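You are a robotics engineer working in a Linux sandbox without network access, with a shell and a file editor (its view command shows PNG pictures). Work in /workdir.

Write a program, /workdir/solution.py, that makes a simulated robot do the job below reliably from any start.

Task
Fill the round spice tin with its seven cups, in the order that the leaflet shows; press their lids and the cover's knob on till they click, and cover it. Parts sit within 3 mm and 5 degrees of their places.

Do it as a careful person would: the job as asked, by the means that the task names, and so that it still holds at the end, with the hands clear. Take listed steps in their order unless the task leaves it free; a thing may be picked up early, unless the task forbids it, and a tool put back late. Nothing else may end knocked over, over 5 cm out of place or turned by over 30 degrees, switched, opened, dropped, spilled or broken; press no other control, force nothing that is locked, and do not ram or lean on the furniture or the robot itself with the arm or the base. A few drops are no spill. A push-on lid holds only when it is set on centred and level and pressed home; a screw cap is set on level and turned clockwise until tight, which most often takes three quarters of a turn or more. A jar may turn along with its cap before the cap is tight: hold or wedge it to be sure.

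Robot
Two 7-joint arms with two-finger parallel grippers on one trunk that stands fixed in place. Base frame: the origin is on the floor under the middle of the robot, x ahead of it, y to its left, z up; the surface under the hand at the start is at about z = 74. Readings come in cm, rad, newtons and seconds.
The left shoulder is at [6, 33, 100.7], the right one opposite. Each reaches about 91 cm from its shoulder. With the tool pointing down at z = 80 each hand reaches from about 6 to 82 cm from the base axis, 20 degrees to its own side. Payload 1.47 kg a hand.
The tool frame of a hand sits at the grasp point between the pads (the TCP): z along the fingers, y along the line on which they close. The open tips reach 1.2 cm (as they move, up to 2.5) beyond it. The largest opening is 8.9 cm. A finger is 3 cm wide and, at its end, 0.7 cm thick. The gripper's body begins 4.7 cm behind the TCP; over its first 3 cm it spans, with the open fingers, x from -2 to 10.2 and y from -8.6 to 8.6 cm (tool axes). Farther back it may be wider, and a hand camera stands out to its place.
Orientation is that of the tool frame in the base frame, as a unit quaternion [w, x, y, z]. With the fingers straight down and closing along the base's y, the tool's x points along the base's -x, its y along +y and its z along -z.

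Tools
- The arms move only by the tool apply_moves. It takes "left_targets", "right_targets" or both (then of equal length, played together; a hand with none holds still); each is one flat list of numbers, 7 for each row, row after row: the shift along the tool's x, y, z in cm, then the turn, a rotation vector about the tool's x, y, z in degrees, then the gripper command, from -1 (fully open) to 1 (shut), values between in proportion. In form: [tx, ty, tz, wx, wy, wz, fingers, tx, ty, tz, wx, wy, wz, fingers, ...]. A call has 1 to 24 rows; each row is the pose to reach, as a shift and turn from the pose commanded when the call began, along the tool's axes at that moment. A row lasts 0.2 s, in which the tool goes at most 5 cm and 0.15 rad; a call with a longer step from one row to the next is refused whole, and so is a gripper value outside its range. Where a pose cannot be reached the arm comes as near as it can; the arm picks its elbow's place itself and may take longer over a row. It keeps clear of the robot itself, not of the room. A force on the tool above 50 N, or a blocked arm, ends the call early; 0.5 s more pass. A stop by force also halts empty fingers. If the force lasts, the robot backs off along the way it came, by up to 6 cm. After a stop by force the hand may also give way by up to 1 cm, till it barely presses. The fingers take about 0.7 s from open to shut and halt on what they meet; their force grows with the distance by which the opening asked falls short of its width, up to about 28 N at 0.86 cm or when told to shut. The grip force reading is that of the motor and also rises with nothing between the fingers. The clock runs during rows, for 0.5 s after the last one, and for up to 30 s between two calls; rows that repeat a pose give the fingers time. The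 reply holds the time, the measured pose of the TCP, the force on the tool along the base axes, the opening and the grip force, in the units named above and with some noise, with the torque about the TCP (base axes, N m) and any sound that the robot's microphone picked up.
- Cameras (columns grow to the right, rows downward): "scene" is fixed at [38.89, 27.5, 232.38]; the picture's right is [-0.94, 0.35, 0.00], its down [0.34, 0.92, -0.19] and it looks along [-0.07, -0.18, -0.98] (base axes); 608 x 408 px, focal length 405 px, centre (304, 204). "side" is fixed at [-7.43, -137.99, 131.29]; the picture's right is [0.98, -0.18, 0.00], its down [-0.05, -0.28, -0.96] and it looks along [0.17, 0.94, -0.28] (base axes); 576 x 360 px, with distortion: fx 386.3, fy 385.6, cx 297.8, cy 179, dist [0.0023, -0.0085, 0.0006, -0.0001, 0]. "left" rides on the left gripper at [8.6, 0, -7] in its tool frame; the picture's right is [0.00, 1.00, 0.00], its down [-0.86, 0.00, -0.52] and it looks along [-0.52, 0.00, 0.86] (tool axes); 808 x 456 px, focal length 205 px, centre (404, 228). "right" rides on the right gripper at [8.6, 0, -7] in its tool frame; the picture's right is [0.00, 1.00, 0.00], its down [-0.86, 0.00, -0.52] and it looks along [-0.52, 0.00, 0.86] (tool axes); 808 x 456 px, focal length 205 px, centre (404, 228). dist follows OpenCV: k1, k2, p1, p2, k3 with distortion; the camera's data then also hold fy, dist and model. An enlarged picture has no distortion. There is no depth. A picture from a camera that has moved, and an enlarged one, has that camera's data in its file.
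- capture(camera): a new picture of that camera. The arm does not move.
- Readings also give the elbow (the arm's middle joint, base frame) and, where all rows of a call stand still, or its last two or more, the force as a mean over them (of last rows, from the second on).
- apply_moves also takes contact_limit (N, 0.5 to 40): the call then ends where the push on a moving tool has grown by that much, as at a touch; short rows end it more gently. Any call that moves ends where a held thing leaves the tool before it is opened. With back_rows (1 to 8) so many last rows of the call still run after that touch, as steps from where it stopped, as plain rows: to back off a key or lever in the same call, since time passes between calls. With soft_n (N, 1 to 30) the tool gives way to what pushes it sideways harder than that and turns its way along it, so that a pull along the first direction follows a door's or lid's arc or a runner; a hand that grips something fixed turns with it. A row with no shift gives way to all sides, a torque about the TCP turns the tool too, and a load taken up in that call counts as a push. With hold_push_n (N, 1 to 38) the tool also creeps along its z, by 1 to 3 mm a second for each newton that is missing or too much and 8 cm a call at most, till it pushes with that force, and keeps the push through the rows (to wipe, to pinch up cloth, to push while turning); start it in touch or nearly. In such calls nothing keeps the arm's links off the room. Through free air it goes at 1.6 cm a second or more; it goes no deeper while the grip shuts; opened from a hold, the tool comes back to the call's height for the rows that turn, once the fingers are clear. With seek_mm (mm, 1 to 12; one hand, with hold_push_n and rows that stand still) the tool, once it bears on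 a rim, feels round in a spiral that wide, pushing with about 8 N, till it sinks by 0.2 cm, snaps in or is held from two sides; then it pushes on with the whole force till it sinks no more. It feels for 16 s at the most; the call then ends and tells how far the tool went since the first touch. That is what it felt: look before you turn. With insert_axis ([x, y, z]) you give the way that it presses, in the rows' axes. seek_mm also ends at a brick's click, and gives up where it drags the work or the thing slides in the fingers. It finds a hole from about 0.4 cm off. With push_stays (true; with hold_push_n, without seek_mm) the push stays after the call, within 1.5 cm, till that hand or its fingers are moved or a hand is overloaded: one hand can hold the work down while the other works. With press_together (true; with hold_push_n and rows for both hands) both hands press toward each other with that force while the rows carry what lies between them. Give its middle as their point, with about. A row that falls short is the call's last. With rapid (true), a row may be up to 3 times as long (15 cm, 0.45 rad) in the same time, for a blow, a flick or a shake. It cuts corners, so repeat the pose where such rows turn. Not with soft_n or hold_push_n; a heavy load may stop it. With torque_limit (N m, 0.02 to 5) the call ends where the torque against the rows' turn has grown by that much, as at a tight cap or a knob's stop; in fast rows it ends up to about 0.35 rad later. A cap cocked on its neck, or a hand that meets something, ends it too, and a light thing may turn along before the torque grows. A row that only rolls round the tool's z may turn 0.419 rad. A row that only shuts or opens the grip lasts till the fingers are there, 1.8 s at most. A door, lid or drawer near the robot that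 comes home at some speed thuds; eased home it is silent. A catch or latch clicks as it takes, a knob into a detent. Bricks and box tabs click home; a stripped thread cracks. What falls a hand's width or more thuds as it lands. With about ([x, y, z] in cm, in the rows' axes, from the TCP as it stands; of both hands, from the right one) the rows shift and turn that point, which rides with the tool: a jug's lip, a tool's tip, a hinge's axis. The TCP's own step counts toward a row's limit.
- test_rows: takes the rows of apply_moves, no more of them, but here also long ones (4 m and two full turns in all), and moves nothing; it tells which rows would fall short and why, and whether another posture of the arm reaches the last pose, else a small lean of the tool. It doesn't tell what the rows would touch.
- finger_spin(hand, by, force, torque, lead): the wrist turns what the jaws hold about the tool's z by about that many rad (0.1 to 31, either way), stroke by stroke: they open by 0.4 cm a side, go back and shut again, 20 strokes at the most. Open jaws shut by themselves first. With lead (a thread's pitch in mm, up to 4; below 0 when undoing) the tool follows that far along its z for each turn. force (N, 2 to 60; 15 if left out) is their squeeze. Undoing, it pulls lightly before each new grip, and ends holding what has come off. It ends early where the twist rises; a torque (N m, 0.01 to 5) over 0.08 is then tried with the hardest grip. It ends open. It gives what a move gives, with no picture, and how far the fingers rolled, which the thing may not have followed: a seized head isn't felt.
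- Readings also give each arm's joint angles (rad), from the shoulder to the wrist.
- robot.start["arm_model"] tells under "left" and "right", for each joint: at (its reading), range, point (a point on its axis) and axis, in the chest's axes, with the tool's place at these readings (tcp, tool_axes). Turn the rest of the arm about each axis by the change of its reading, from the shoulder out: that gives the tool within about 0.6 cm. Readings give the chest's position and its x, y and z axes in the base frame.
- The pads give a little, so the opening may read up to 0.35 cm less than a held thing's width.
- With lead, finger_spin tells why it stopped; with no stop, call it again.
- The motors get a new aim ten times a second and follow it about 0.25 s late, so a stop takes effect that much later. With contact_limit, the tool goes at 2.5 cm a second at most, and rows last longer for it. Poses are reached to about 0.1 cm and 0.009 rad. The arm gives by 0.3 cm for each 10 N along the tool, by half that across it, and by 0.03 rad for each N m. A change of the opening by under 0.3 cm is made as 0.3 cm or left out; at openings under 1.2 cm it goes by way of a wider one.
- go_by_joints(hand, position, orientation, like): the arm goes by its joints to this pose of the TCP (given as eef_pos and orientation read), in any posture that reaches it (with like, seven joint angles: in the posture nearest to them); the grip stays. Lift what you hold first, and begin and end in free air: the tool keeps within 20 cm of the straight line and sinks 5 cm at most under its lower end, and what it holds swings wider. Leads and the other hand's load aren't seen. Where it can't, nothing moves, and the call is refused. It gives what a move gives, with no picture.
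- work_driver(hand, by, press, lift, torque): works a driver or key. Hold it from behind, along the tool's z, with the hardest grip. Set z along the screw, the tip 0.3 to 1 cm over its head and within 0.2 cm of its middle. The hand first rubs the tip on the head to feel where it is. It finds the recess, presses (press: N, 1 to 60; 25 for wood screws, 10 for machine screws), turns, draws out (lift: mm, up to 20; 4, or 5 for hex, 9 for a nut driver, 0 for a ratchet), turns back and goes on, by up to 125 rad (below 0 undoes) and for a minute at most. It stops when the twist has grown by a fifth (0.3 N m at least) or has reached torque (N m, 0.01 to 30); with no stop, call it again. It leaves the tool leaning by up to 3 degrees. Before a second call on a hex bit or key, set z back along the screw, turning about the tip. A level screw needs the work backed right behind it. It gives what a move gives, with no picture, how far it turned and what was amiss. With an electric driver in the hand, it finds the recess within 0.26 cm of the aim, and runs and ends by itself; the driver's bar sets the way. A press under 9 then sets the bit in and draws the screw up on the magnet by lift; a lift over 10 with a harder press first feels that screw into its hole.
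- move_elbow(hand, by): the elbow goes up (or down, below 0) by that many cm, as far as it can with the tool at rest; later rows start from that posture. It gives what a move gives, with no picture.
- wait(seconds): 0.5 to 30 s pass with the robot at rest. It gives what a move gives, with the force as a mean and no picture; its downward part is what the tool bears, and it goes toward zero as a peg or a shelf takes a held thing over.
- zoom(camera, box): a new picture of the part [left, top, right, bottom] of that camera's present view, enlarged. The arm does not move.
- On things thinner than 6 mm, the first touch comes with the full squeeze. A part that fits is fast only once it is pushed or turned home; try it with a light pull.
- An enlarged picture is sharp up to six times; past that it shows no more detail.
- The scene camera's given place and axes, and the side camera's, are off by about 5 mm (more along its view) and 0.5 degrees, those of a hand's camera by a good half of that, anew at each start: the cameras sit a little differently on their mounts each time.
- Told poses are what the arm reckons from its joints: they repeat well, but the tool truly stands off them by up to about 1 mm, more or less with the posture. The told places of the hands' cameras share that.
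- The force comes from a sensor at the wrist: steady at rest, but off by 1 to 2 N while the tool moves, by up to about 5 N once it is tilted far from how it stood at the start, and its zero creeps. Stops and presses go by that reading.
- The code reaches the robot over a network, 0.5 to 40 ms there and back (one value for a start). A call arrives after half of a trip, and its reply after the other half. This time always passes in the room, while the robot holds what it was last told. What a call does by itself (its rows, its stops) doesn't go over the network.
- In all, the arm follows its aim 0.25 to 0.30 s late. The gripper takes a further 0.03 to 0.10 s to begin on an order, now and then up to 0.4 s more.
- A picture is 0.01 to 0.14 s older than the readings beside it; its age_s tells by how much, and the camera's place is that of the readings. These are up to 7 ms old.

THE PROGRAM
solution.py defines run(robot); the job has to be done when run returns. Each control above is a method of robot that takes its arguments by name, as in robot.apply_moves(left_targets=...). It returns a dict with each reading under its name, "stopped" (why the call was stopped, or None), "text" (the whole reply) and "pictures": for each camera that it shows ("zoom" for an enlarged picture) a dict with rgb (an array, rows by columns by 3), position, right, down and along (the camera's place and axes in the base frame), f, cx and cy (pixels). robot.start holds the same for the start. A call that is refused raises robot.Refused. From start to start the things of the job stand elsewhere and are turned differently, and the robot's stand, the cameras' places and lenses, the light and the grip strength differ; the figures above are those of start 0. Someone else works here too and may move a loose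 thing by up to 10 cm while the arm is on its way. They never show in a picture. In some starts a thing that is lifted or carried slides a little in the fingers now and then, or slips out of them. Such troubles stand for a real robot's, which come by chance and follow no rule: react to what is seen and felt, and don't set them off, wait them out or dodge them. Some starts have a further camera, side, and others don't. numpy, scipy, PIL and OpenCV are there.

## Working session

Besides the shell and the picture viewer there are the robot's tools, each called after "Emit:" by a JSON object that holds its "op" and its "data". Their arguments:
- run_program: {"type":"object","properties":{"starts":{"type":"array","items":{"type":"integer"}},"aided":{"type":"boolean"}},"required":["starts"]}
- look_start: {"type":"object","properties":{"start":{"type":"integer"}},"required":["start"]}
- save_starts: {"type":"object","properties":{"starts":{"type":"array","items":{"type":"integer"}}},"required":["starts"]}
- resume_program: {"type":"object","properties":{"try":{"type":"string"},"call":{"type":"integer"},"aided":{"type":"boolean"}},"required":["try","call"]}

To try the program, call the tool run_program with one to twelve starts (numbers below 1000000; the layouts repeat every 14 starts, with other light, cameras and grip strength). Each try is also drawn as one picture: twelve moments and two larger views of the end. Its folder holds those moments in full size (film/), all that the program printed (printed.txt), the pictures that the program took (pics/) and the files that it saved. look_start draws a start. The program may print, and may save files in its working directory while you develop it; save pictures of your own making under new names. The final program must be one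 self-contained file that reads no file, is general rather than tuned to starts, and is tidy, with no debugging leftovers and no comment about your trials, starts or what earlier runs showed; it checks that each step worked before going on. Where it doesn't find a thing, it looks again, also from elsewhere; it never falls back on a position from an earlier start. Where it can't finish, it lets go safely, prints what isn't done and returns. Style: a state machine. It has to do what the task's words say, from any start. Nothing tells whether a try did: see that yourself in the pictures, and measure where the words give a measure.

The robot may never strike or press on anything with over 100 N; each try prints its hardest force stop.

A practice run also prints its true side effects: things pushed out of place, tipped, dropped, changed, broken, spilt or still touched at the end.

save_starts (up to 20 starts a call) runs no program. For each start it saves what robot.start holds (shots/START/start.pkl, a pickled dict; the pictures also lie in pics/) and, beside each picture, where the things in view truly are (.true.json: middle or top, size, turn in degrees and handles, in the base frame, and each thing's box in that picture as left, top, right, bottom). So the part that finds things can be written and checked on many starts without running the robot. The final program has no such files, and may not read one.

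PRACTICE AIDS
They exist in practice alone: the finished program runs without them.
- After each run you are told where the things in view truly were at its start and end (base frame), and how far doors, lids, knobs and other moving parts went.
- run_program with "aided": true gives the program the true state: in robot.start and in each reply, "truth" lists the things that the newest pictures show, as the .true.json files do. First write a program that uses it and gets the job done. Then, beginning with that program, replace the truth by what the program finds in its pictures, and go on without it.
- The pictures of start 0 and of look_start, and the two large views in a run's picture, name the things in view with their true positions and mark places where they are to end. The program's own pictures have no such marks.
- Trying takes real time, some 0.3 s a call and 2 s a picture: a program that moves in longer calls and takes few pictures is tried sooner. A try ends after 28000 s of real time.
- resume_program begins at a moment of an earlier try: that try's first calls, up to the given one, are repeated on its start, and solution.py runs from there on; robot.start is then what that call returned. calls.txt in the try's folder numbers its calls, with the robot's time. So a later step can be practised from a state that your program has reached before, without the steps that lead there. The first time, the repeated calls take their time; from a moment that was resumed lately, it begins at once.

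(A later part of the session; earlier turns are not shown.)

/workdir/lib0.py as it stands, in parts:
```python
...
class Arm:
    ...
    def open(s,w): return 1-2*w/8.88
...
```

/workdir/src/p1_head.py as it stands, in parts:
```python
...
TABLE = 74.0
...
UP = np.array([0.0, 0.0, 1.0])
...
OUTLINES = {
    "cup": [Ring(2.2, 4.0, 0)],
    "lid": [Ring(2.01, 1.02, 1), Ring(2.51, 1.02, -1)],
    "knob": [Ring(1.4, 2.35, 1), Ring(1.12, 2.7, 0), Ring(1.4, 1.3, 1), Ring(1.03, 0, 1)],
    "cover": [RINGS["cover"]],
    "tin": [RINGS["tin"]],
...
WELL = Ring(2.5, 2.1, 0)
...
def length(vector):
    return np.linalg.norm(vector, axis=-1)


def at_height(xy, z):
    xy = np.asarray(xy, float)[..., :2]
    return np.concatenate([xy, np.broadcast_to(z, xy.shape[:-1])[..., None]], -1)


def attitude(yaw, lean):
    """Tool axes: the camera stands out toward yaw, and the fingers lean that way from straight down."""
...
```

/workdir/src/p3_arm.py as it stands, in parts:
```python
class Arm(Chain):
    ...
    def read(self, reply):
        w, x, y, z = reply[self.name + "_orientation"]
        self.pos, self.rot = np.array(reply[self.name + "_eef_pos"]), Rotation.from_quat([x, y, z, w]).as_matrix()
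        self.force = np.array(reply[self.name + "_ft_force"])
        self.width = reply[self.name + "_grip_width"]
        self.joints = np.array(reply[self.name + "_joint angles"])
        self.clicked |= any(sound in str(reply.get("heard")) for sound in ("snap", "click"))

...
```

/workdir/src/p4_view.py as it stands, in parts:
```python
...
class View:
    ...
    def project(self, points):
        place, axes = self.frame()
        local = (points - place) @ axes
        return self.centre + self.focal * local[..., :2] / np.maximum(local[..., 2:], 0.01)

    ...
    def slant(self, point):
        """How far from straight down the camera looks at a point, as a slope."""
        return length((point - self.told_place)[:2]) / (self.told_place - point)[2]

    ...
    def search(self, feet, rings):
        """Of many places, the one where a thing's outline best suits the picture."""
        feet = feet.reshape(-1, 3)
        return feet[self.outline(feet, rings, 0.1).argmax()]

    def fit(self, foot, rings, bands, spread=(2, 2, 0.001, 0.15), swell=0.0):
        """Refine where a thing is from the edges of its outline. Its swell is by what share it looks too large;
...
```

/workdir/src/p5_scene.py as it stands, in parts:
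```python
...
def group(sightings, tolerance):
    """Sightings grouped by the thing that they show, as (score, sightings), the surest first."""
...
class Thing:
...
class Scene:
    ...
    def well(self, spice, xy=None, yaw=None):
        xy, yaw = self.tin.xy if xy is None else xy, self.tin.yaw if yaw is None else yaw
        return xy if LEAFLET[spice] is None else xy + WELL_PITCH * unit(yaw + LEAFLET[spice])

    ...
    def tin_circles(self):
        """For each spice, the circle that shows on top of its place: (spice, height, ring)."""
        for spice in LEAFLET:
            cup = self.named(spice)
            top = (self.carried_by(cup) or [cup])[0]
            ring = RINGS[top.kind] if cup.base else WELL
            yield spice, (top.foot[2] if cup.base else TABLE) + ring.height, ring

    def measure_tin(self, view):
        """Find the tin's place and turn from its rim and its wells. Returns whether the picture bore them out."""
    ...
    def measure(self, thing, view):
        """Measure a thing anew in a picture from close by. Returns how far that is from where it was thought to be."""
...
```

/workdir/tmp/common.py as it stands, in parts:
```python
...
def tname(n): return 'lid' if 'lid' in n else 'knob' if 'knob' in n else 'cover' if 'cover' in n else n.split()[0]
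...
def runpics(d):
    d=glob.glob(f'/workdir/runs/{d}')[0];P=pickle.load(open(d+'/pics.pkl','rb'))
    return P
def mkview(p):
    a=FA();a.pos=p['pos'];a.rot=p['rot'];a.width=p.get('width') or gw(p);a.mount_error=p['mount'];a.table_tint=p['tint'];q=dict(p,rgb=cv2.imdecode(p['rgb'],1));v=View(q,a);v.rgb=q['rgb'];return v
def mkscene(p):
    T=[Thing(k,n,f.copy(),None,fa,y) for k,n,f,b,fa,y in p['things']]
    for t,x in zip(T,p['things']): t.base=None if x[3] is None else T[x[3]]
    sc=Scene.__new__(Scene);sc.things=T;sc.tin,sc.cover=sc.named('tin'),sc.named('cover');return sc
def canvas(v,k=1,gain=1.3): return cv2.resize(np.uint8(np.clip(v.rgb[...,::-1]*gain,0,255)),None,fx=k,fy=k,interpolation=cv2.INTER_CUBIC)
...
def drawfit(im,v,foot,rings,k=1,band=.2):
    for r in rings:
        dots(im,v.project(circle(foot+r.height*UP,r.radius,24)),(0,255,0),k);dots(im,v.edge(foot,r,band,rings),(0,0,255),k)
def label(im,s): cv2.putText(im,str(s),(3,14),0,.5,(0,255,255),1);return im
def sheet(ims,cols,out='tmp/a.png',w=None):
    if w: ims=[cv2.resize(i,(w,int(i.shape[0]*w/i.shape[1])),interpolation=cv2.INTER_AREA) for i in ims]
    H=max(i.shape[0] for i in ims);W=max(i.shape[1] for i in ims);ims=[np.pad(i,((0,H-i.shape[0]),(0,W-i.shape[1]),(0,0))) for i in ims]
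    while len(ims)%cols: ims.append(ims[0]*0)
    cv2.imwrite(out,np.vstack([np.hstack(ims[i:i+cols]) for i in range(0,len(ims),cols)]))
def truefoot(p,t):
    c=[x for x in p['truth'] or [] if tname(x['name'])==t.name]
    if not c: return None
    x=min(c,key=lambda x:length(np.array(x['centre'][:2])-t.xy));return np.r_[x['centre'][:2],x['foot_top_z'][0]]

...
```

Emit:
{"op": "run_program", "data": {"starts": [0,1,2,4,6,13], "aided": true}}

```text
start 0: the program ran to its end; ended at 1099 s after 746 calls; force stops 0; side effects: none; picture: runs/015_start0/film.png
truly, at the start (base frame, cm): turmeric cup middle [49.8, 9.3, 76.0], turned 69.0 degrees; chilli powder cup middle [79.5, -31.6, 76.0], turned 130.0 degrees; urad dal cup middle [47.4, -14.9, 76.0], turned -18.0 degrees; mustard seed cup middle [48.1, -7.6, 76.0], turned 92.0 degrees; masoor dal cup middle [61.7, -30.0, 76.0], turned 100.0 degrees; cardamom cup middle [34.7, -10.8, 76.0], turned -34.0 degrees; cumin cup middle [48.3, 0.2, 76.0], turned 101.0 degrees; big steel cover middle [71.0, 25.7, 75.2], turned 87.0 degrees; window cup lid middle [53.9, 17.6, 75.0], turned -72.0 degrees; window cup lid middle [41.6, 15.5, 75.0], turned 76.0 degrees; window cup lid middle [53.8, 30.5, 75.0], turned 179.0 degrees; window cup lid middle [91.5, -23.9, 75.0], turned -48.0 degrees; window cup lid middle [63.1, -22.3, 75.0], turned -81.0 degrees; window cup lid middle [71.2, -23.0, 75.0], turned -25.0 degrees; window cup lid middle [62.6, -11.9, 75.0], turned -179.0 degrees; black cover knob middle [76.0, -16.4, 75.4], turned -174.0 degrees
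truly, at the end (base frame, cm): turmeric cup middle [64.9, 2.3, 76.4], turned 70.0 degrees; chilli powder cup middle [65.0, -3.9, 76.4], turned 131.0 degrees; urad dal cup middle [70.4, -0.8, 76.4], turned -10.0 degrees; mustard seed cup middle [70.4, 5.3, 76.4], turned 169.0 degrees; masoor dal cup middle [65.1, 8.5, 76.4], turned -137.0 degrees; cardamom cup middle [59.8, 5.4, 76.4], turned -19.0 degrees; cumin cup middle [59.6, -0.8, 76.4], turned 74.0 degrees; big steel cover middle [65.0, 2.3, 80.8], turned 66.0 degrees; window cup lid middle [64.9, 2.3, 78.7], turned -82.0 degrees; window cup lid middle [65.0, -3.9, 78.7], turned 70.0 degrees; window cup lid middle [70.4, 5.3, 78.7], turned 164.0 degrees; window cup lid middle [65.1, 8.5, 78.7], turned -5.0 degrees; window cup lid middle [59.8, 5.4, 78.7], turned -57.0 degrees; window cup lid middle [59.6, -0.8, 78.7], turned -3.0 degrees; window cup lid middle [70.4, -0.8, 78.7], turned 166.0 degrees; black cover knob middle [65.0, 2.3, 82.3], turned 151.0 degrees
[call 126] In grasp: the chilli is not to be seen where it was.
[call 239] In grasp: the hand was stopped on its way up.
The tin is filled and covered.
calls 746 clock 1099.0

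start 1: the program ran to its end; ended at 1011 s after 653 calls; force stops 0; side effects: none; picture: runs/015_start1/film.png
truly, at the start (base frame, cm): turmeric cup middle [45.0, -6.7, 76.0], turned 20.0 degrees; chilli powder cup middle [75.8, -18.5, 76.0], turned 72.0 degrees; urad dal cup middle [35.3, -17.8, 76.0], turned 17.0 degrees; mustard seed cup middle [64.9, -18.2, 76.0], turned 69.0 degrees; masoor dal cup middle [88.7, -38.5, 76.0], turned -166.0 degrees; cardamom cup middle [67.3, -34.1, 76.0], turned 154.0 degrees; cumin cup middle [44.5, -23.5, 76.0], turned 130.0 degrees; big steel cover middle [78.6, 19.2, 75.2], turned 74.0 degrees; window cup lid middle [50.1, 8.3, 75.0], turned 104.0 degrees; window cup lid middle [40.5, 20.3, 75.0], turned -2.0 degrees; window cup lid middle [61.6, 32.4, 75.0], turned 106.0 degrees; window cup lid middle [67.0, -26.9, 75.0], turned 81.0 degrees; window cup lid middle [47.4, -15.6, 75.0], turned 87.0 degrees; window cup lid middle [55.0, -26.9, 75.0], turned 113.0 degrees; window cup lid middle [75.2, -37.3, 75.0], turned -171.0 degrees; black cover knob middle [86.9, -30.4, 75.4], turned 68.0 degrees
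truly, at the end (base frame, cm): turmeric cup middle [67.5, -1.5, 76.4], turned 14.0 degrees; chilli powder cup middle [66.4, -7.6, 76.4], turned 105.0 degrees; urad dal cup middle [72.3, -5.4, 76.4], turned -58.0 degrees; mustard seed cup middle [73.5, 0.5, 76.4], turned 82.0 degrees; masoor dal cup middle [68.7, 4.7, 76.4], turned -165.0 degrees; cardamom cup middle [62.8, 2.6, 76.4], turned 103.0 degrees; cumin cup middle [61.6, -3.5, 76.4], turned 122.0 degrees; big steel cover middle [67.6, -1.5, 80.8], turned 56.0 degrees; window cup lid middle [72.3, -5.4, 78.7], turned 83.0 degrees; window cup lid middle [67.5, -1.5, 78.7], turned -11.0 degrees; window cup lid middle [73.5, 0.5, 78.7], turned 80.0 degrees; window cup lid middle [61.6, -3.5, 78.7], turned 103.0 degrees; window cup lid middle [66.4, -7.6, 78.7], turned 88.0 degrees; window cup lid middle [62.8, 2.6, 78.7], turned 139.0 degrees; window cup lid middle [68.7, 4.7, 78.7], turned -138.0 degrees; black cover knob middle [67.6, -1.5, 82.3], turned 96.0 degrees
The tin is filled and covered.
calls 653 clock 1011.5

start 2: the program ran to its end; ended at 969 s after 640 calls; force stops 0; side effects: none; picture: runs/015_start2/film.png
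truly, at the start (base frame, cm): turmeric cup middle [45.0, -11.0, 76.0], turned 144.0 degrees; chilli powder cup middle [91.5, -15.7, 76.0], turned 138.0 degrees; urad dal cup middle [51.5, -28.6, 76.0], turned -176.0 degrees; mustard seed cup middle [42.3, 15.1, 76.0], turned -86.0 degrees; masoor dal cup middle [56.0, -19.0, 76.0], turned -145.0 degrees; cardamom cup middle [54.3, -10.8, 76.0], turned 84.0 degrees; cumin cup middle [35.0, -26.2, 76.0], turned 4.0 degrees; big steel cover middle [66.3, 28.9, 75.2], turned 92.0 degrees; window cup lid middle [33.9, 15.9, 75.0], turned 35.0 degrees; window cup lid middle [36.0, 36.4, 75.0], turned -145.0 degrees; window cup lid middle [47.2, 36.8, 75.0], turned 143.0 degrees; window cup lid middle [66.4, -18.6, 75.0], turned 60.0 degrees; window cup lid middle [69.8, -30.3, 75.0], turned 42.0 degrees; window cup lid middle [75.7, -14.6, 75.0], turned 105.0 degrees; window cup lid middle [44.1, -20.8, 75.0], turned -72.0 degrees; black cover knob middle [89.3, -29.8, 75.4], turned -98.0 degrees
truly, at the end (base frame, cm): turmeric cup middle [59.1, 3.9, 76.4], turned 163.0 degrees; chilli powder cup middle [59.0, -2.2, 76.4], turned -141.0 degrees; urad dal cup middle [64.6, 0.9, 76.4], turned 138.0 degrees; mustard seed cup middle [64.4, 6.9, 76.4], turned -27.0 degrees; masoor dal cup middle [59.0, 10.0, 76.4], turned -76.0 degrees; cardamom cup middle [53.7, 6.9, 76.4], turned 103.0 degrees; cumin cup middle [53.7, 0.8, 76.4], turned 12.0 degrees; big steel cover middle [59.0, 3.9, 80.8], turned 67.0 degrees; window cup lid middle [59.0, -2.2, 78.7], turned 33.0 degrees; window cup lid middle [59.0, 10.0, 78.7], turned -174.0 degrees; window cup lid middle [53.7, 0.8, 78.7], turned 102.0 degrees; window cup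 lid middle [59.1, 3.9, 78.7], turned 82.0 degrees; window cup lid middle [53.7, 6.9, 78.7], turned 82.0 degrees; window cup lid middle [64.6, 0.9, 78.7], turned 121.0 degrees; window cup lid middle [64.4, 6.9, 78.7], turned -55.0 degrees; black cover knob middle [59.0, 3.9, 82.3], turned -95.0 degrees
The tin is filled and covered.
calls 640 clock 969.4

start 4: the program ran to its end; ended at 981 s after 664 calls; force stops 0; side effects: none; picture: runs/015_start4/film.png
truly, at the start (base frame, cm): turmeric cup middle [52.2, -3.8, 76.0], turned 126.0 degrees; chilli powder cup middle [67.6, -12.6, 76.0], turned 103.0 degrees; urad dal cup middle [59.1, -19.6, 76.0], turned 95.0 degrees; mustard seed cup middle [46.4, 18.2, 76.0], turned -127.0 degrees; masoor dal cup middle [60.1, -11.4, 76.0], turned 107.0 degrees; cardamom cup middle [49.9, 4.0, 76.0], turned 158.0 degrees; cumin cup middle [80.3, 3.7, 76.0], turned -19.0 degrees; big steel cover middle [68.5, 36.6, 75.2], turned 91.0 degrees; window cup lid middle [51.1, 27.0, 75.0], turned 106.0 degrees; window cup lid middle [37.6, 30.4, 75.0], turned -2.0 degrees; window cup lid middle [40.6, 43.6, 75.0], turned 91.0 degrees; window cup lid middle [51.0, -20.5, 75.0], turned -11.0 degrees; window cup lid middle [76.3, -16.8, 75.0], turned 97.0 degrees; window cup lid middle [77.8, -4.8, 75.0], turned 22.0 degrees; window cup lid middle [92.0, -23.7, 75.0], turned 132.0 degrees; black cover knob middle [45.3, -8.8, 75.4], turned -167.0 degrees
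truly, at the end (base frame, cm): turmeric cup middle [63.9, 13.1, 76.4], turned 175.0 degrees; chilli powder cup middle [64.5, 7.0, 76.4], turned 168.0 degrees; urad dal cup middle [69.5, 10.6, 76.4], turned 100.0 degrees; mustard seed cup middle [69.0, 16.6, 76.4], turned -73.0 degrees; masoor dal cup middle [63.5, 19.5, 76.4], turned 63.0 degrees; cardamom cup middle [58.3, 15.9, 76.4], turned 159.0 degrees; cumin cup middle [58.8, 9.6, 76.4], turned 154.0 degrees; big steel cover middle [63.9, 13.1, 80.8], turned 69.0 degrees; window cup lid middle [69.0, 16.6, 78.7], turned 98.0 degrees; window cup lid middle [58.3, 15.9, 78.7], turned -15.0 degrees; window cup lid middle [63.5, 19.5, 78.7], turned 61.0 degrees; window cup lid middle [69.5, 10.6, 78.7], turned 20.0 degrees; window cup lid middle [64.5, 7.0, 78.7], turned 117.0 degrees; window cup lid middle [63.9, 13.1, 78.7], turned 46.0 degrees; window cup lid middle [58.8, 9.6, 78.7], turned -146.0 degrees; black cover knob middle [63.9, 13.1, 82.3], turned -140.0 degrees
[call 50] In grasp: something is in the way of the fingers at the turmeric.
The tin is filled and covered.
calls 664 clock 980.8

start 6: the program ran to its end; ended at 818 s after 530 calls; force stops 0; side effects: none; picture: runs/015_start6/film.png
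truly, at the start (base frame, cm): turmeric cup middle [71.7, 18.3, 76.0], turned 96.0 degrees; chilli powder cup middle [64.2, 7.9, 76.0], turned -77.0 degrees; urad dal cup middle [59.7, 0.1, 76.0], turned 97.0 degrees; mustard seed cup middle [53.9, 16.1, 76.0], turned 108.0 degrees; masoor dal cup middle [42.4, 4.5, 76.0], turned -171.0 degrees; cardamom cup middle [63.1, 15.2, 76.0], turned 88.0 degrees; cumin cup middle [57.4, 6.8, 76.0], turned 107.0 degrees; big steel cover middle [65.7, 57.1, 75.2], turned 101.0 degrees; window cup lid middle [38.1, 60.0, 75.0], turned -152.0 degrees; window cup lid middle [44.6, 29.9, 75.0], turned 38.0 degrees; window cup lid middle [44.3, 44.0, 75.0], turned -8.0 degrees; window cup lid middle [73.9, 10.0, 75.0], turned 111.0 degrees; window cup lid middle [69.0, -1.6, 75.0], turned 81.0 degrees; window cup lid middle [80.5, 18.2, 75.0], turned 107.0 degrees; window cup lid middle [38.5, 15.3, 75.0], turned 158.0 degrees; black cover knob middle [87.5, 7.7, 75.4], turned -98.0 degrees
truly, at the end (base frame, cm): turmeric cup middle [61.9, 31.7, 76.4], turned 107.0 degrees; chilli powder cup middle [63.2, 25.4, 76.4], turned 44.0 degrees; urad dal cup middle [67.8, 29.7, 76.4], turned 94.0 degrees; mustard seed cup middle [66.6, 35.6, 76.4], turned 165.0 degrees; masoor dal cup middle [60.8, 37.7, 76.4], turned 147.0 degrees; cardamom cup middle [56.0, 33.8, 76.4], turned 85.0 degrees; cumin cup middle [57.2, 27.5, 76.4], turned 163.0 degrees; big steel cover middle [62.0, 31.7, 80.8], turned 78.0 degrees; window cup lid middle [60.8, 37.7, 78.7], turned 172.0 degrees; window cup lid middle [63.2, 25.4, 78.7], turned 35.0 degrees; window cup lid middle [56.0, 33.8, 78.7], turned -23.0 degrees; window cup lid middle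 [57.2, 27.5, 78.7], turned 124.0 degrees; window cup lid middle [66.6, 35.6, 78.7], turned 133.0 degrees; window cup lid middle [67.8, 29.7, 78.7], turned -107.0 degrees; window cup lid middle [61.9, 31.7, 78.7], turned -174.0 degrees; black cover knob middle [62.0, 31.7, 82.3], turned -132.0 degrees
The tin is filled and covered.
calls 530 clock 818.1

start 13: the program ran to its end; ended at 859 s after 564 calls; force stops 0; side effects: none; picture: runs/015_start13/film.png
truly, at the start (base frame, cm): turmeric cup middle [82.5, -13.1, 76.0], turned 103.0 degrees; chilli powder cup middle [68.9, 5.2, 76.0], turned 106.0 degrees; urad dal cup middle [56.0, -11.6, 76.0], turned 138.0 degrees; mustard seed cup middle [37.9, 5.0, 76.0], turned 40.0 degrees; masoor dal cup middle [38.4, 27.8, 76.0], turned 179.0 degrees; cardamom cup middle [57.4, 3.4, 76.0], turned 90.0 degrees; cumin cup middle [49.4, -2.6, 76.0], turned 98.0 degrees; big steel cover middle [61.0, 44.6, 75.2], turned 92.0 degrees; window cup lid middle [42.6, 48.6, 75.0], turned -122.0 degrees; window cup lid middle [55.8, 61.3, 75.0], turned -88.0 degrees; window cup lid middle [38.3, 37.9, 75.0], turned 6.0 degrees; window cup lid middle [66.7, -2.9, 75.0], turned 91.0 degrees; window cup lid middle [68.5, -11.5, 75.0], turned 43.0 degrees; window cup lid middle [41.5, -4.0, 75.0], turned 123.0 degrees; window cup lid middle [80.1, -5.3, 75.0], turned 103.0 degrees; black cover knob middle [55.5, -4.5, 75.4], turned -113.0 degrees
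truly, at the end (base frame, cm): turmeric cup middle [58.5, 20.6, 76.4], turned 133.0 degrees; chilli powder cup middle [58.8, 14.5, 76.4], turned 41.0 degrees; urad dal cup middle [64.0, 17.7, 76.4], turned 137.0 degrees; mustard seed cup middle [63.9, 23.8, 76.4], turned 112.0 degrees; masoor dal cup middle [58.5, 26.9, 76.4], turned 98.0 degrees; cardamom cup middle [53.2, 23.5, 76.4], turned 81.0 degrees; cumin cup middle [53.3, 17.3, 76.4], turned 81.0 degrees; big steel cover middle [58.6, 20.6, 80.8], turned 67.0 degrees; window cup lid middle [53.2, 23.5, 78.7], turned -152.0 degrees; window cup lid middle [58.5, 26.9, 78.7], turned -5.0 degrees; window cup lid middle [53.3, 17.3, 78.7], turned -22.0 degrees; window cup lid middle [63.9, 23.8, 78.7], turned 113.0 degrees; window cup lid middle [64.0, 17.7, 78.7], turned 62.0 degrees; window cup lid middle [58.5, 20.6, 78.7], turned 155.0 degrees; window cup lid middle [58.8, 14.5, 78.7], turned 124.0 degrees; black cover knob middle [58.6, 20.6, 82.3], turned -90.0 degrees
The tin is filled and covered.
calls 564 clock 859.1
```

```bash
cd /workdir; cat > tmp/st.py <<'E'
import sys,glob,re
for f in sorted(glob.glob('/workdir/runs/'+sys.argv[1]+'/log.txt')):
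    L=open(f).read().split('\n');out=[];cur=None;pr=[];mx=0
    blocks=[]
    for l in L:
        if l.startswith('=='): blocks.append([l])
        elif blocks and 'miss' not in l: blocks[-1].append(l)
    for b in blocks:
        w=b[0].split()
        if w[1]=='set_down':
            n=(len([l for l in b[1:] if 'apply' in l])-2+3)//4
            out.append(w[2][:3]+str(n))
        if w[1]=='press':
            F=[eval(re.search(r' f (\[.*?\])',l).group(1))[2] for l in b[1:] if 'snap' in l]
            pr.append(round(F[0]) if F else None)
    print(f.split('/')[-2],' '.join(out),'| press',pr)
E
python3 tmp/st.py '015*'; show(){ awk -v a=$2 -v b=$3 '/^[0-9]/{n=$1} n>=a && n<=b' runs/$1/log.txt | grep -v miss | sed 's/ q *\[.*\]//; s/apply//' | cut -c1-170; }; show 015_start0 120 128; show 015_start0 234 241; show 015_start4 44 52; declare -f show > tmp/show.sh
```

```text
015_start0 tur2 mus2 ura1 chi1 chi2 cum1 car2 mas1 lid1 lid1 lid1 lid1 lid1 lid1 lid1 kno1 cov1 | press [18, 16, 15, 14, 12, 13, 15, 27]
015_start1 tur1 mus2 ura1 chi1 cum1 car1 mas1 mas2 lid1 lid1 lid1 lid1 lid1 lid1 lid1 kno1 kno1 cov1 | press [14, 20, 12, 14, 24, 21, 11, 16]
015_start13 tur1 mus1 ura5 chi2 cum2 car1 mas1 lid1 lid1 lid1 lid1 lid1 lid1 lid1 kno1 cov1 | press [15, 20, 19, 14, 15, 11, 22, 24]
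015_start2 tur1 mus3 ura1 chi1 chi1 cum1 car2 mas2 lid1 lid1 lid1 lid1 lid1 lid1 lid1 kno1 cov1 | press [17, 18, 12, 20, 18, 15, 18, 26]
015_start4 tur1 mus1 ura1 chi1 cum8 car1 mas1 lid1 lid1 lid1 lid1 lid1 lid1 lid1 kno1 cov1 | press [12, 19, 24, 11, 18, 22, 13, 28]
015_start6 tur1 mus2 ura1 chi2 cum1 car2 mas1 lid1 lid1 lid1 lid1 lid1 lid1 lid1 kno1 cov1 | press [17, 16, 12, 13, 10, 20, 19, 19]
120 185.2 go_by r [65.01, -32.15, 92.42] f [-0.2, 0.1, 0.0] tq [-0.02, -0.01, -0.01] w 8.88   
121 186.7 go_by r [76.54, -31.7, 88.28] f [-0.6, 0.4, -0.5] tq [-0.05, -0.1, -0.01] w 8.88   
122 zoom right [107, 0, 701, 335]
== grasp chilli [ 79.43 -31.6   74.  ]
123 188.3  r [79.19, -31.6, 88.33] f [-0.5, 0.0, -0.3] tq [0.01, -0.06, -0.01] w 5.68 q    
124 192.0  r [79.16, -31.62, 83.54] f [-0.3, 0.2, -0.3] tq [-0.02, -0.03, -0.01] w 5.68 q    
125 195.8  r [79.18, -31.64, 78.75] f [0.0, 0.1, -0.4] tq [-0.02, 0.0, -0.01] w 5.68 q    
126 zoom right [244, 140, 564, 320]
!! the chilli is not to be seen where it was
== recover chilli [ 79.43 -31.6   74.  ]
127 197.4  r [79.15, -31.67, 87.02] f [0.2, -0.5, -0.2] tq [0.08, 0.03, 0.0] w 5.68 q    
== survey chilli [ 79.43 -31.6   74.  ]
128 198.9 go_by r [72.18, -31.84, 89.55] f [-0.3, 0.0, -0.2] tq [0.0, -0.02, -0.01] w 5.68   
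234 354.1  r [48.23, 0.27, 83.53] f [-0.4, 0.0, 0.0] tq [0.02, -0.07, 0.0] w 5.73 q    
235 357.8  r [48.21, 0.23, 78.81] f [-0.6, 0.4, -0.3] tq [-0.06, -0.09, 0.01] w 5.73 q    
236 zoom right [244, 140, 564, 320]
237 358.6  r [48.21, 0.22, 78.81] f [-0.6, 0.4, 0.0] tq [-0.06, -0.09, 0.01] w 5.73 q    
238 360.1  r [48.23, 0.23, 78.84] f [-0.3, 0.1, -0.5] tq [-0.02, -0.11, 0.01] w 4.55 q    
239 361.5  r [48.24, 0.29, 86.96] f [-0.4, 0.4, -0.5] tq [-0.03, -0.06, 0.01] w 0.0 q  stopped in row 5 (right hand): the held thing left the tool; the commanded   
!! the hand was stopped on its way up
== recover cumin [48.26  0.25 74.  ]
240 362.2  r [48.24, 0.32, 86.98] f [-0.6, 0.8, -0.1] tq [-0.09, -0.09, 0.01] w 0.6 q    
== survey cumin [48.26  0.25 74.  ]
241 364.0 go_by r [44.5, -15.64, 93.81] f [0.0, 0.2, -0.4] tq [-0.04, -0.01, 0.0] w 0.6   
44 65.1 go_by l [47.93, 10.82, 93.17] f [0.1, -0.3, 0.3] tq [0.04, -0.01, -0.01] w 8.88   
45 66.7 go_by l [50.57, -2.38, 88.27] f [0.1, -0.2, 0.1] tq [0.05, 0.01, 0.01] w 8.88   
46 zoom left [107, 0, 701, 335]
== grasp turmeric [52.37 -3.79 74.  ]
47 68.2  l [52.32, -3.77, 88.32] f [0.2, 0.3, -0.1] tq [-0.05, 0.02, 0.0] w 5.68 q    
48 72.0  l [52.38, -3.76, 83.58] f [-0.1, -0.3, 0.0] tq [0.04, -0.02, 0.01] w 5.68 q    
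49 75.2  l [52.36, -3.77, 80.04] f [-0.1, -0.1, 0.4] tq [0.02, 0.02, 0.01] w 5.68 q  stopped in row 14 (left hand): the force on the tool changed by as much as   
50 76.3  l [52.37, -3.77, 80.0] f [0.3, -0.3, 0.1] tq [0.05, 0.03, 0.0] w 5.68 q  stopped in row 3 (left hand): the force on the tool changed by as much as w  
!! something is in the way of the fingers at the turmeric
== recover turmeric [52.37 -3.79 74.  ]
51 77.6  l [52.38, -3.74, 87.06] f [0.2, 0.0, -0.2] tq [-0.01, 0.03, 0.0] w 5.68 q    
== survey turmeric [52.37 -3.79 74.  ]
52 79.7 go_by l [52.12, 9.41, 101.46] f [0.1, -0.6, -0.2] tq [0.09, 0.0, 0.0] w 5.68   
```

View /workdir/runs/015_start13/film.png

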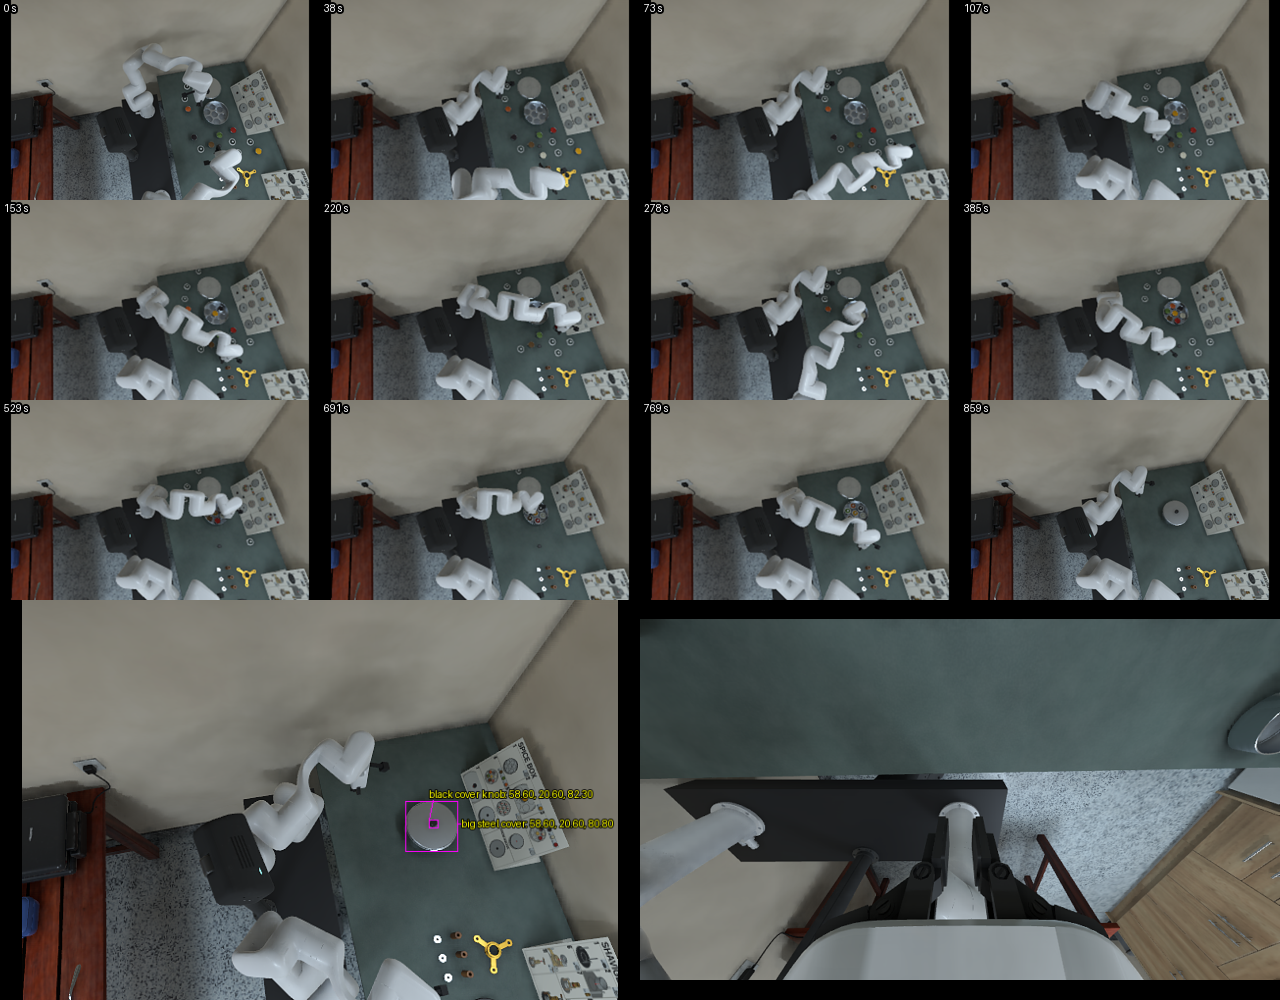

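```bash
cd /workdir; cat > tmp/e12.py <<'E'
exec(open('tmp/common.py').read())
E=[];ims=[]
for dd in sorted(glob.glob('runs/'+sys.argv[1])):
    P=runpics(dd[5:]);print(dd)
    for i,p in enumerate(P[:-2]):
        if p['state']=='aim' and p['box'][1]==0 and p['things'][p['thing']][0]=='cup' and P[i+2]['state']=='check' and P[i+2]['things'][p['thing']][3] is not None:
            v=mkview(p);sc=mkscene(p);t=sc.things[p['thing']];sc.measure_tin(v);w=sc.well(t.name)
            f,sw,sh=v.fit(at_height(w,TABLE),[WELL],(.3,.15));R=attitude(p['yaw'],0)[:2,:2]
            q=P[i+2];ent=q['things'][p['thing']][2][:2]
            v3=mkview(q);s3=mkscene(q);t3=s3.things[p['thing']];s3.measure(t3,v3);old=sc.tin.xy;s3.measure_tin(v3)
            print('  ',p['call'],t.name[:4],p['arm'][0],int(p['lean']),'direct',(f[:2]-w)@R,np.r_[sw*2.5,sh],'entered',(ent-w)@R,'seen after',(t3.xy-w)@R,'tin moved',(s3.tin.xy-old)@R)
            if length(ent-w)>.2 and len(ims)<6:
                im=canvas(v)
                for s,z,r in sc.tin_circles(): drawfit(im,v,at_height(sc.well(s),z-r.height),[r],band=.25)
                drawfit(im,v,sc.tin.foot,OUTLINES['tin'],band=.3);ims.append(label(im[:,100:708].copy(),p['call']))
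sheet(ims,3)
E
python3 tmp/e12.py '015*'
```

```text
runs/015_start0
   55 turm l 0 direct [0.2  0.03] [-0.09  1.  ] entered [0.04 0.02] seen after [-0.05  0.03] tin moved [-0.05  0.03]
   78 must l 0 direct [0.15 0.08] [0.01 0.86] entered [0.01 0.02] seen after [0.02 0.1 ] tin moved [ 0.01 -0.  ]
   102 urad l 6 direct [0.1 0.1] [0.02 0.97] entered [ 0.02 -0.01] seen after [0.03 0.08] tin moved [0.04 0.1 ]
   212 chil l 0 direct [0.11 0.06] [0.06 0.78] entered [ 0.05 -0.04] seen after [0.   0.03] tin moved [-0.01 -0.  ]
   293 cumi r 0 direct [ 0.12 -0.01] [-0.11  0.93] entered [0.02 0.01] seen after [0.01 0.01] tin moved [0.01 0.01]
   320 card l 0 direct [ 0.06 -0.02] [-0.08  1.  ] entered [ 0.01 -0.01] seen after [0.   0.04] tin moved [0.01 0.07]
   349 maso r 6 direct [ 0.04 -0.  ] [0.01 1.  ] entered [0.02 0.04] seen after [-0.04  0.02] tin moved [-0.04  0.  ]
runs/015_start1
   51 turm r 0 direct [0.15 0.01] [-0.08  0.96] entered [0.02 0.02] seen after [-0.04  0.01] tin moved [-0.04  0.01]
   74 must r 12 direct [-0.04 -0.02] [0.04 0.9 ] entered [-0.01  0.03] seen after [0.02 0.02] tin moved [0.02 0.  ]
   101 urad r 6 direct [0.13 0.06] [-0.1   0.97] entered [-0.03  0.02] seen after [0.01 0.02] tin moved [0.01 0.01]
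   123 chil r 6 direct [0.13 0.  ] [-0.06  0.96] entered [-0.04  0.03] seen after [-0.03  0.03] tin moved [-0.04  0.01]
   147 cumi r 0 direct [ 0.16 -0.02] [-0.09  1.  ] entered [ 0.03 -0.04] seen after [0.01 0.02] tin moved [0.01 0.02]
   169 card r 0 direct [ 0.17 -0.07] [-0.09  1.  ] entered [-0.01 -0.09] seen after [-0.    0.03] tin moved [-0.01  0.02]
   222 maso l 0 direct [ 0.13 -0.01] [-0.08  1.  ] entered [ 0.03 -0.01] seen after [-0.02  0.03] tin moved [-0.02  0.01]
runs/015_start13
   52 turm r 18 direct [ 0.01 -0.05] [0.04 0.97] entered [ 0.   -0.02] seen after [-0.04  0.18] tin moved [-0.04  0.18]
   80 must l 0 direct [ 0.21 -0.01] [-0.06  0.92] entered [0.06 0.03] seen after [0.02 0.08] tin moved [0.02 0.05]
   102 urad l 0 direct [0.16 0.08] [-0.09  0.86] entered [-0.26  0.12] seen after [-0.21 -0.09] tin moved [-0.2  -0.05]
   141 chil l 0 direct [0.19 0.03] [-0.08  1.  ] entered [ 0.   -0.08] seen after [0.02 0.03] tin moved [0.02 0.02]
   169 cumi r 0 direct [ 0.16 -0.02] [-0.11  0.99] entered [ 0.07 -0.01] seen after [-0.    0.08] tin moved [-0.    0.08]
   198 card l 0 direct [ 0.17 -0.05] [-0.11  1.  ] entered [0.05 0.03] seen after [-0.15 -0.07] tin moved [-0.16 -0.11]
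   222 maso l 0 direct [ 0.13 -0.03] [-0.09  1.  ] entered [-0.07  0.04] seen after [0.03 0.07] tin moved [0.03 0.05]
runs/015_start2
   55 turm l 0 direct [0.18 0.05] [-0.11  1.  ] entered [ 0.03 -0.04] seen after [-0.18  0.12] tin moved [-0.18  0.12]
   79 must l 0 direct [0.24 0.06] [-0.06  0.92] entered [0.15 0.08] seen after [0.   0.06] tin moved [0.01 0.01]
   113 urad r 0 direct [0.02 0.12] [-0.05  0.85] entered [ 0.01 -0.  ] seen after [-0.01 -0.01] tin moved [-0.    0.01]
   164 chil r 0 direct [ 0.16 -0.  ] [-0.06  0.99] entered [ 0.01 -0.04] seen after [0.04 0.  ] tin moved [ 0.04 -0.01]
   189 cumi r 0 direct [0.13 0.01] [-0.09  1.  ] entered [0.03 0.01] seen after [-0.01  0.01] tin moved [-0.01  0.02]
   217 card l 0 direct [ 0.13 -0.03] [-0.1  1. ] entered [ 0.04 -0.05] seen after [-0.02  0.01] tin moved [-0.02  0.01]
   245 maso r 0 direct [0.11 0.01] [0.05 0.89] entered [-0.  0.] seen after [-0.02  0.  ] tin moved [-0.02 -0.  ]
runs/015_start4
   105 turm l 0 direct [0.19 0.05] [-0.12  1.  ] entered [ 0.   -0.07] seen after [-0.03  0.05] tin moved [-0.03  0.05]
   129 must l 0 direct [0.17 0.07] [-0.12  0.9 ] entered [-0.01 -0.  ] seen after [-0.03  0.02] tin moved [-0.03 -0.01]
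   151 urad l 12 direct [-0.02  0.11] [-0.05  0.9 ] entered [-0.03 -0.01] seen after [-0.02  0.  ] tin moved [-0.02  0.01]
   180 chil r 0 direct [ 0.15 -0.  ] [-0.07  0.94] entered [0.06 0.03] seen after [-0.02  0.03] tin moved [-0.02  0.03]
   211 cumi l -25 direct [0.05 0.01] [0.07 0.94] entered [0.52 0.11] seen after [ 0.01 -0.01] tin moved [ 0.   -0.01]
   262 card l 0 direct [0.14 0.  ] [-0.11  0.96] entered [0.03 0.02] seen after [0.02 0.09] tin moved [0.02 0.09]
   285 maso l 0 direct [ 0.14 -0.04] [-0.11  1.  ] entered [-0.02 -0.03] seen after [0.01 0.03] tin moved [0.01 0.02]
runs/015_start6
   57 turm l 0 direct [0.17 0.01] [-0.11  1.  ] entered [ 0.06 -0.  ] seen after [-0.03  0.02] tin moved [-0.03  0.02]
   79 must l 0 direct [0.22 0.04] [-0.11  0.96] entered [0.05 0.06] seen after [-0.07 -0.04] tin moved [-0.06  0.02]
   102 urad l 0 direct [0.06 0.13] [-0.08  0.85] entered [0.03 0.01] seen after [-0.04 -0.07] tin moved [-0.03 -0.02]
   124 chil l 0 direct [0.18 0.  ] [-0.07  0.97] entered [0.03 0.01] seen after [-0.01 -0.02] tin moved [-0.01 -0.03]
   147 cumi l 0 direct [ 0.13 -0.02] [-0.08  0.94] entered [0.02 0.07] seen after [0.01 0.01] tin moved [0.01 0.01]
   169 card l 0 direct [ 0.15 -0.06] [-0.1  1. ] entered [0.02 0.01] seen after [ 0.   -0.01] tin moved [0.   0.01]
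   192 maso l 0 direct [ 0.1  -0.07] [-0.11  1.  ] entered [-0.03 -0.04] seen after [ 0.   -0.02] tin moved [ 0.   -0.02]
```

View /workdir/tmp/a.png

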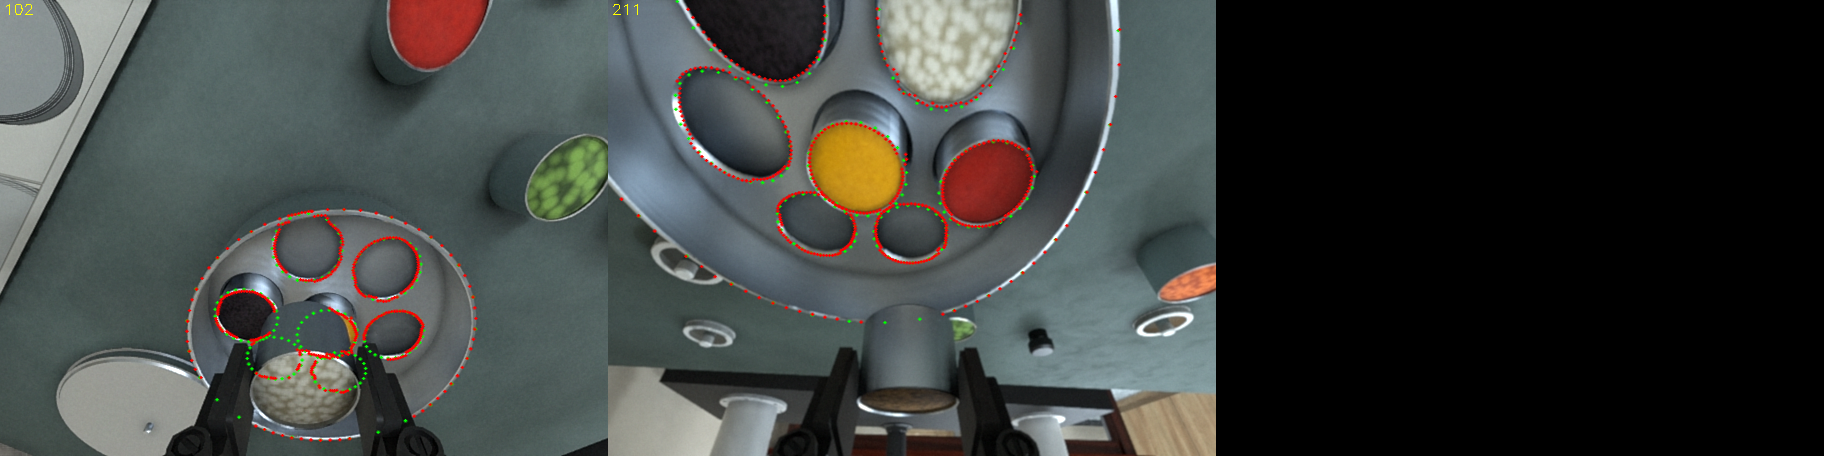

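```bash
cd /workdir; cat > tmp/e13.py <<'E'
exec(open('tmp/common.py').read())
ims=[]
for d,lo,hi in (('015_start4',195,213),('015_start13',90,104)):
  for p in runpics(d):
    if not lo<=p['call']<=hi or p['state']=='check': continue
    v=mkview(p);sc=mkscene(p);t=sc.things[p['thing']];R=attitude(p['yaw'],0)*[1,1,-1];rings=OUTLINES['cup']
    if p['state']=='aim':
        if p['box'][1]==0: continue
        h=p['pos']+p['rot']@p['grip'];f=v.search(h - np.outer(np.arange(-0.2, 1.6, 0.05), UP), rings);f,s,sh=v.fit(f, rings, (0.22, 0.15), (0.07, 0.07, 0.5, 0.025), sw);tr=truefoot(p,Thing('cup',t.name,h))
        print(p['call'],'dead',(h-tr)@R,'fit',(f-tr)@R,s,sh)
    else:
        sc.measure(t,v);f=t.foot;sw=t.swell;print(p['call'],p['state'],(f-truefoot(p,t))@R,sw,v.slant(f+4*UP))
    im=canvas(v);drawfit(im,v,f,rings,band=.15);c=np.int32(v.project(f+4*UP));im=np.pad(im,((200,200),(0,0),(0,0)))[c[1]+80:c[1]+320,c[0]-150:c[0]+150];ims.append(label(cv2.resize(im,None,fx=2,fy=2),p['call']))
sheet(ims,3)
E
python3 tmp/e13.py
```

```text
200 look [ 0.28 -0.    0.  ] -0.0014078615755848821 0.9741100244705886
204 grasp [0.46 0.05 0.  ] -0.030952305121426722 3.6160831790806847
212 dead [ 0.39 -0.    0.1 ] fit [ 0.42 -0.08  0.13] 0.008018491863777837 0.625
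93 look [-0.02  0.07  0.  ] 0.03692456560059067 0.3850037271557422
97 grasp [0.05 0.07 0.  ] 0.03105542694657088 1.106807568859794
103 dead [ 0.1  -0.07  0.01] fit [ 0.09  0.1  -0.17] 0.022823982994421448 0.625
```

View /workdir/tmp/a.png

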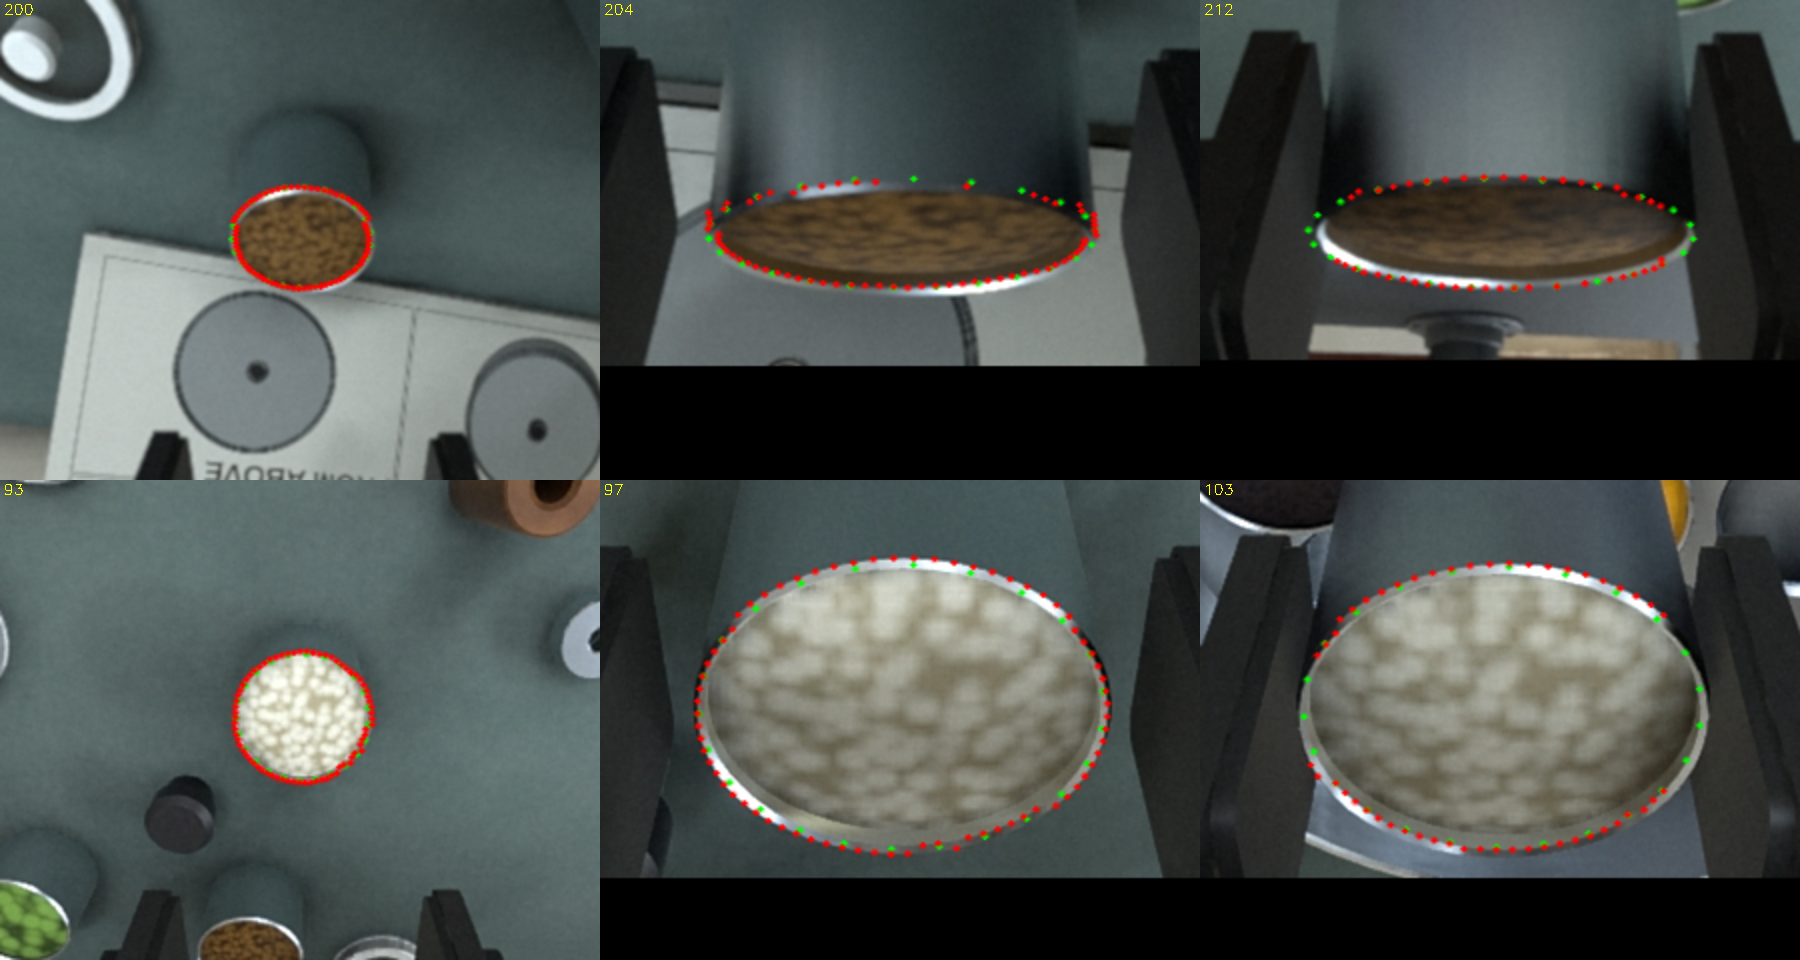

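```bash
cd /workdir; cat > tmp/e5.py <<'E'
exec(open('tmp/common.py').read())
from collections import defaultdict
for dd in sorted(glob.glob('runs/'+sys.argv[1])):
    P=runpics(dd[5:])
    for i,p in enumerate(P):
        if p['state']=='aim' and P[i-1]['state']=='grasp' and p['truth'] and P[i-1]['truth']:
            g=P[i-1];t=mkscene(p).things[p['thing']];foot=p['pos']+p['rot']@p['grip']
            a=truefoot(g,t);b=truefoot(p,Thing(t.kind,t.name,foot))
            if a is None or b is None: continue
            d=((b-p['pos'])@p['rot']-(a-g['pos'])@g['rot'])
            x=min([x for x in p['truth'] if tname(x['name'])==t.name],key=lambda x:length(np.array(x['centre'][:2])-foot[:2]))
            if length(d[[0,2]])>.2 or x['tilt']>1: print(dd,p['call'],t.name,'lean',p['lean'],'tool-frame slide',d,'tilt',x['tilt'])
E
python3 tmp/e5.py '01[345]*'
```

```text
runs/013_start0 55 turmeric lean 0.0 tool-frame slide [ 0.07 -0.04  0.3 ] tilt 1
runs/013_start3 79 mustard lean 0.0 tool-frame slide [0.   0.06 0.2 ] tilt 0
runs/013_start3 151 chilli lean 0.0 tool-frame slide [ 0.27 -0.01  0.03] tilt 0
runs/013_start5 51 turmeric lean 12.0 tool-frame slide [ 0.06 -0.09  0.77] tilt 1
runs/013_start5 1016 lid lean 12.0 tool-frame slide [ 0.13 -0.07  0.15] tilt 0
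runs/013_start9 55 turmeric lean 0.0 tool-frame slide [ 0.21 -0.    0.08] tilt 0
runs/014_start0 57 knob lean 40.0 tool-frame slide [-0.22 -0.27 -0.23] tilt 0
runs/014_start3 53 knob lean 40.0 tool-frame slide [ 0.43 -0.13  0.16] tilt 0
runs/015_start0 186 chilli lean 18.0 tool-frame slide [-0.29  0.02  0.61] tilt 1
runs/015_start1 195 masoor lean 32.0 tool-frame slide [-0.19  0.   -0.07] tilt 0
runs/015_start1 222 masoor lean 0.0 tool-frame slide [-0.2   0.15  0.05] tilt 0
runs/015_start1 522 lid lean 6.0 tool-frame slide [-0.21 -0.12  0.04] tilt 0
runs/015_start13 80 mustard lean 0.0 tool-frame slide [0.02 0.08 0.26] tilt 0
runs/015_start4 105 turmeric lean 0.0 tool-frame slide [-0.2  -0.05 -0.  ] tilt 0
runs/015_start4 651 cover lean 0.0 tool-frame slide [-0.16 -0.13  0.16] tilt 0
runs/015_start6 102 urad lean 0.0 tool-frame slide [-0.24  0.01 -0.03] tilt 0
runs/015_start6 169 cardamom lean 0.0 tool-frame slide [-0.13 -0.1   0.18] tilt 0
runs/015_start6 292 lid lean -18.0 tool-frame slide [0.21 0.11 0.09] tilt 1
```

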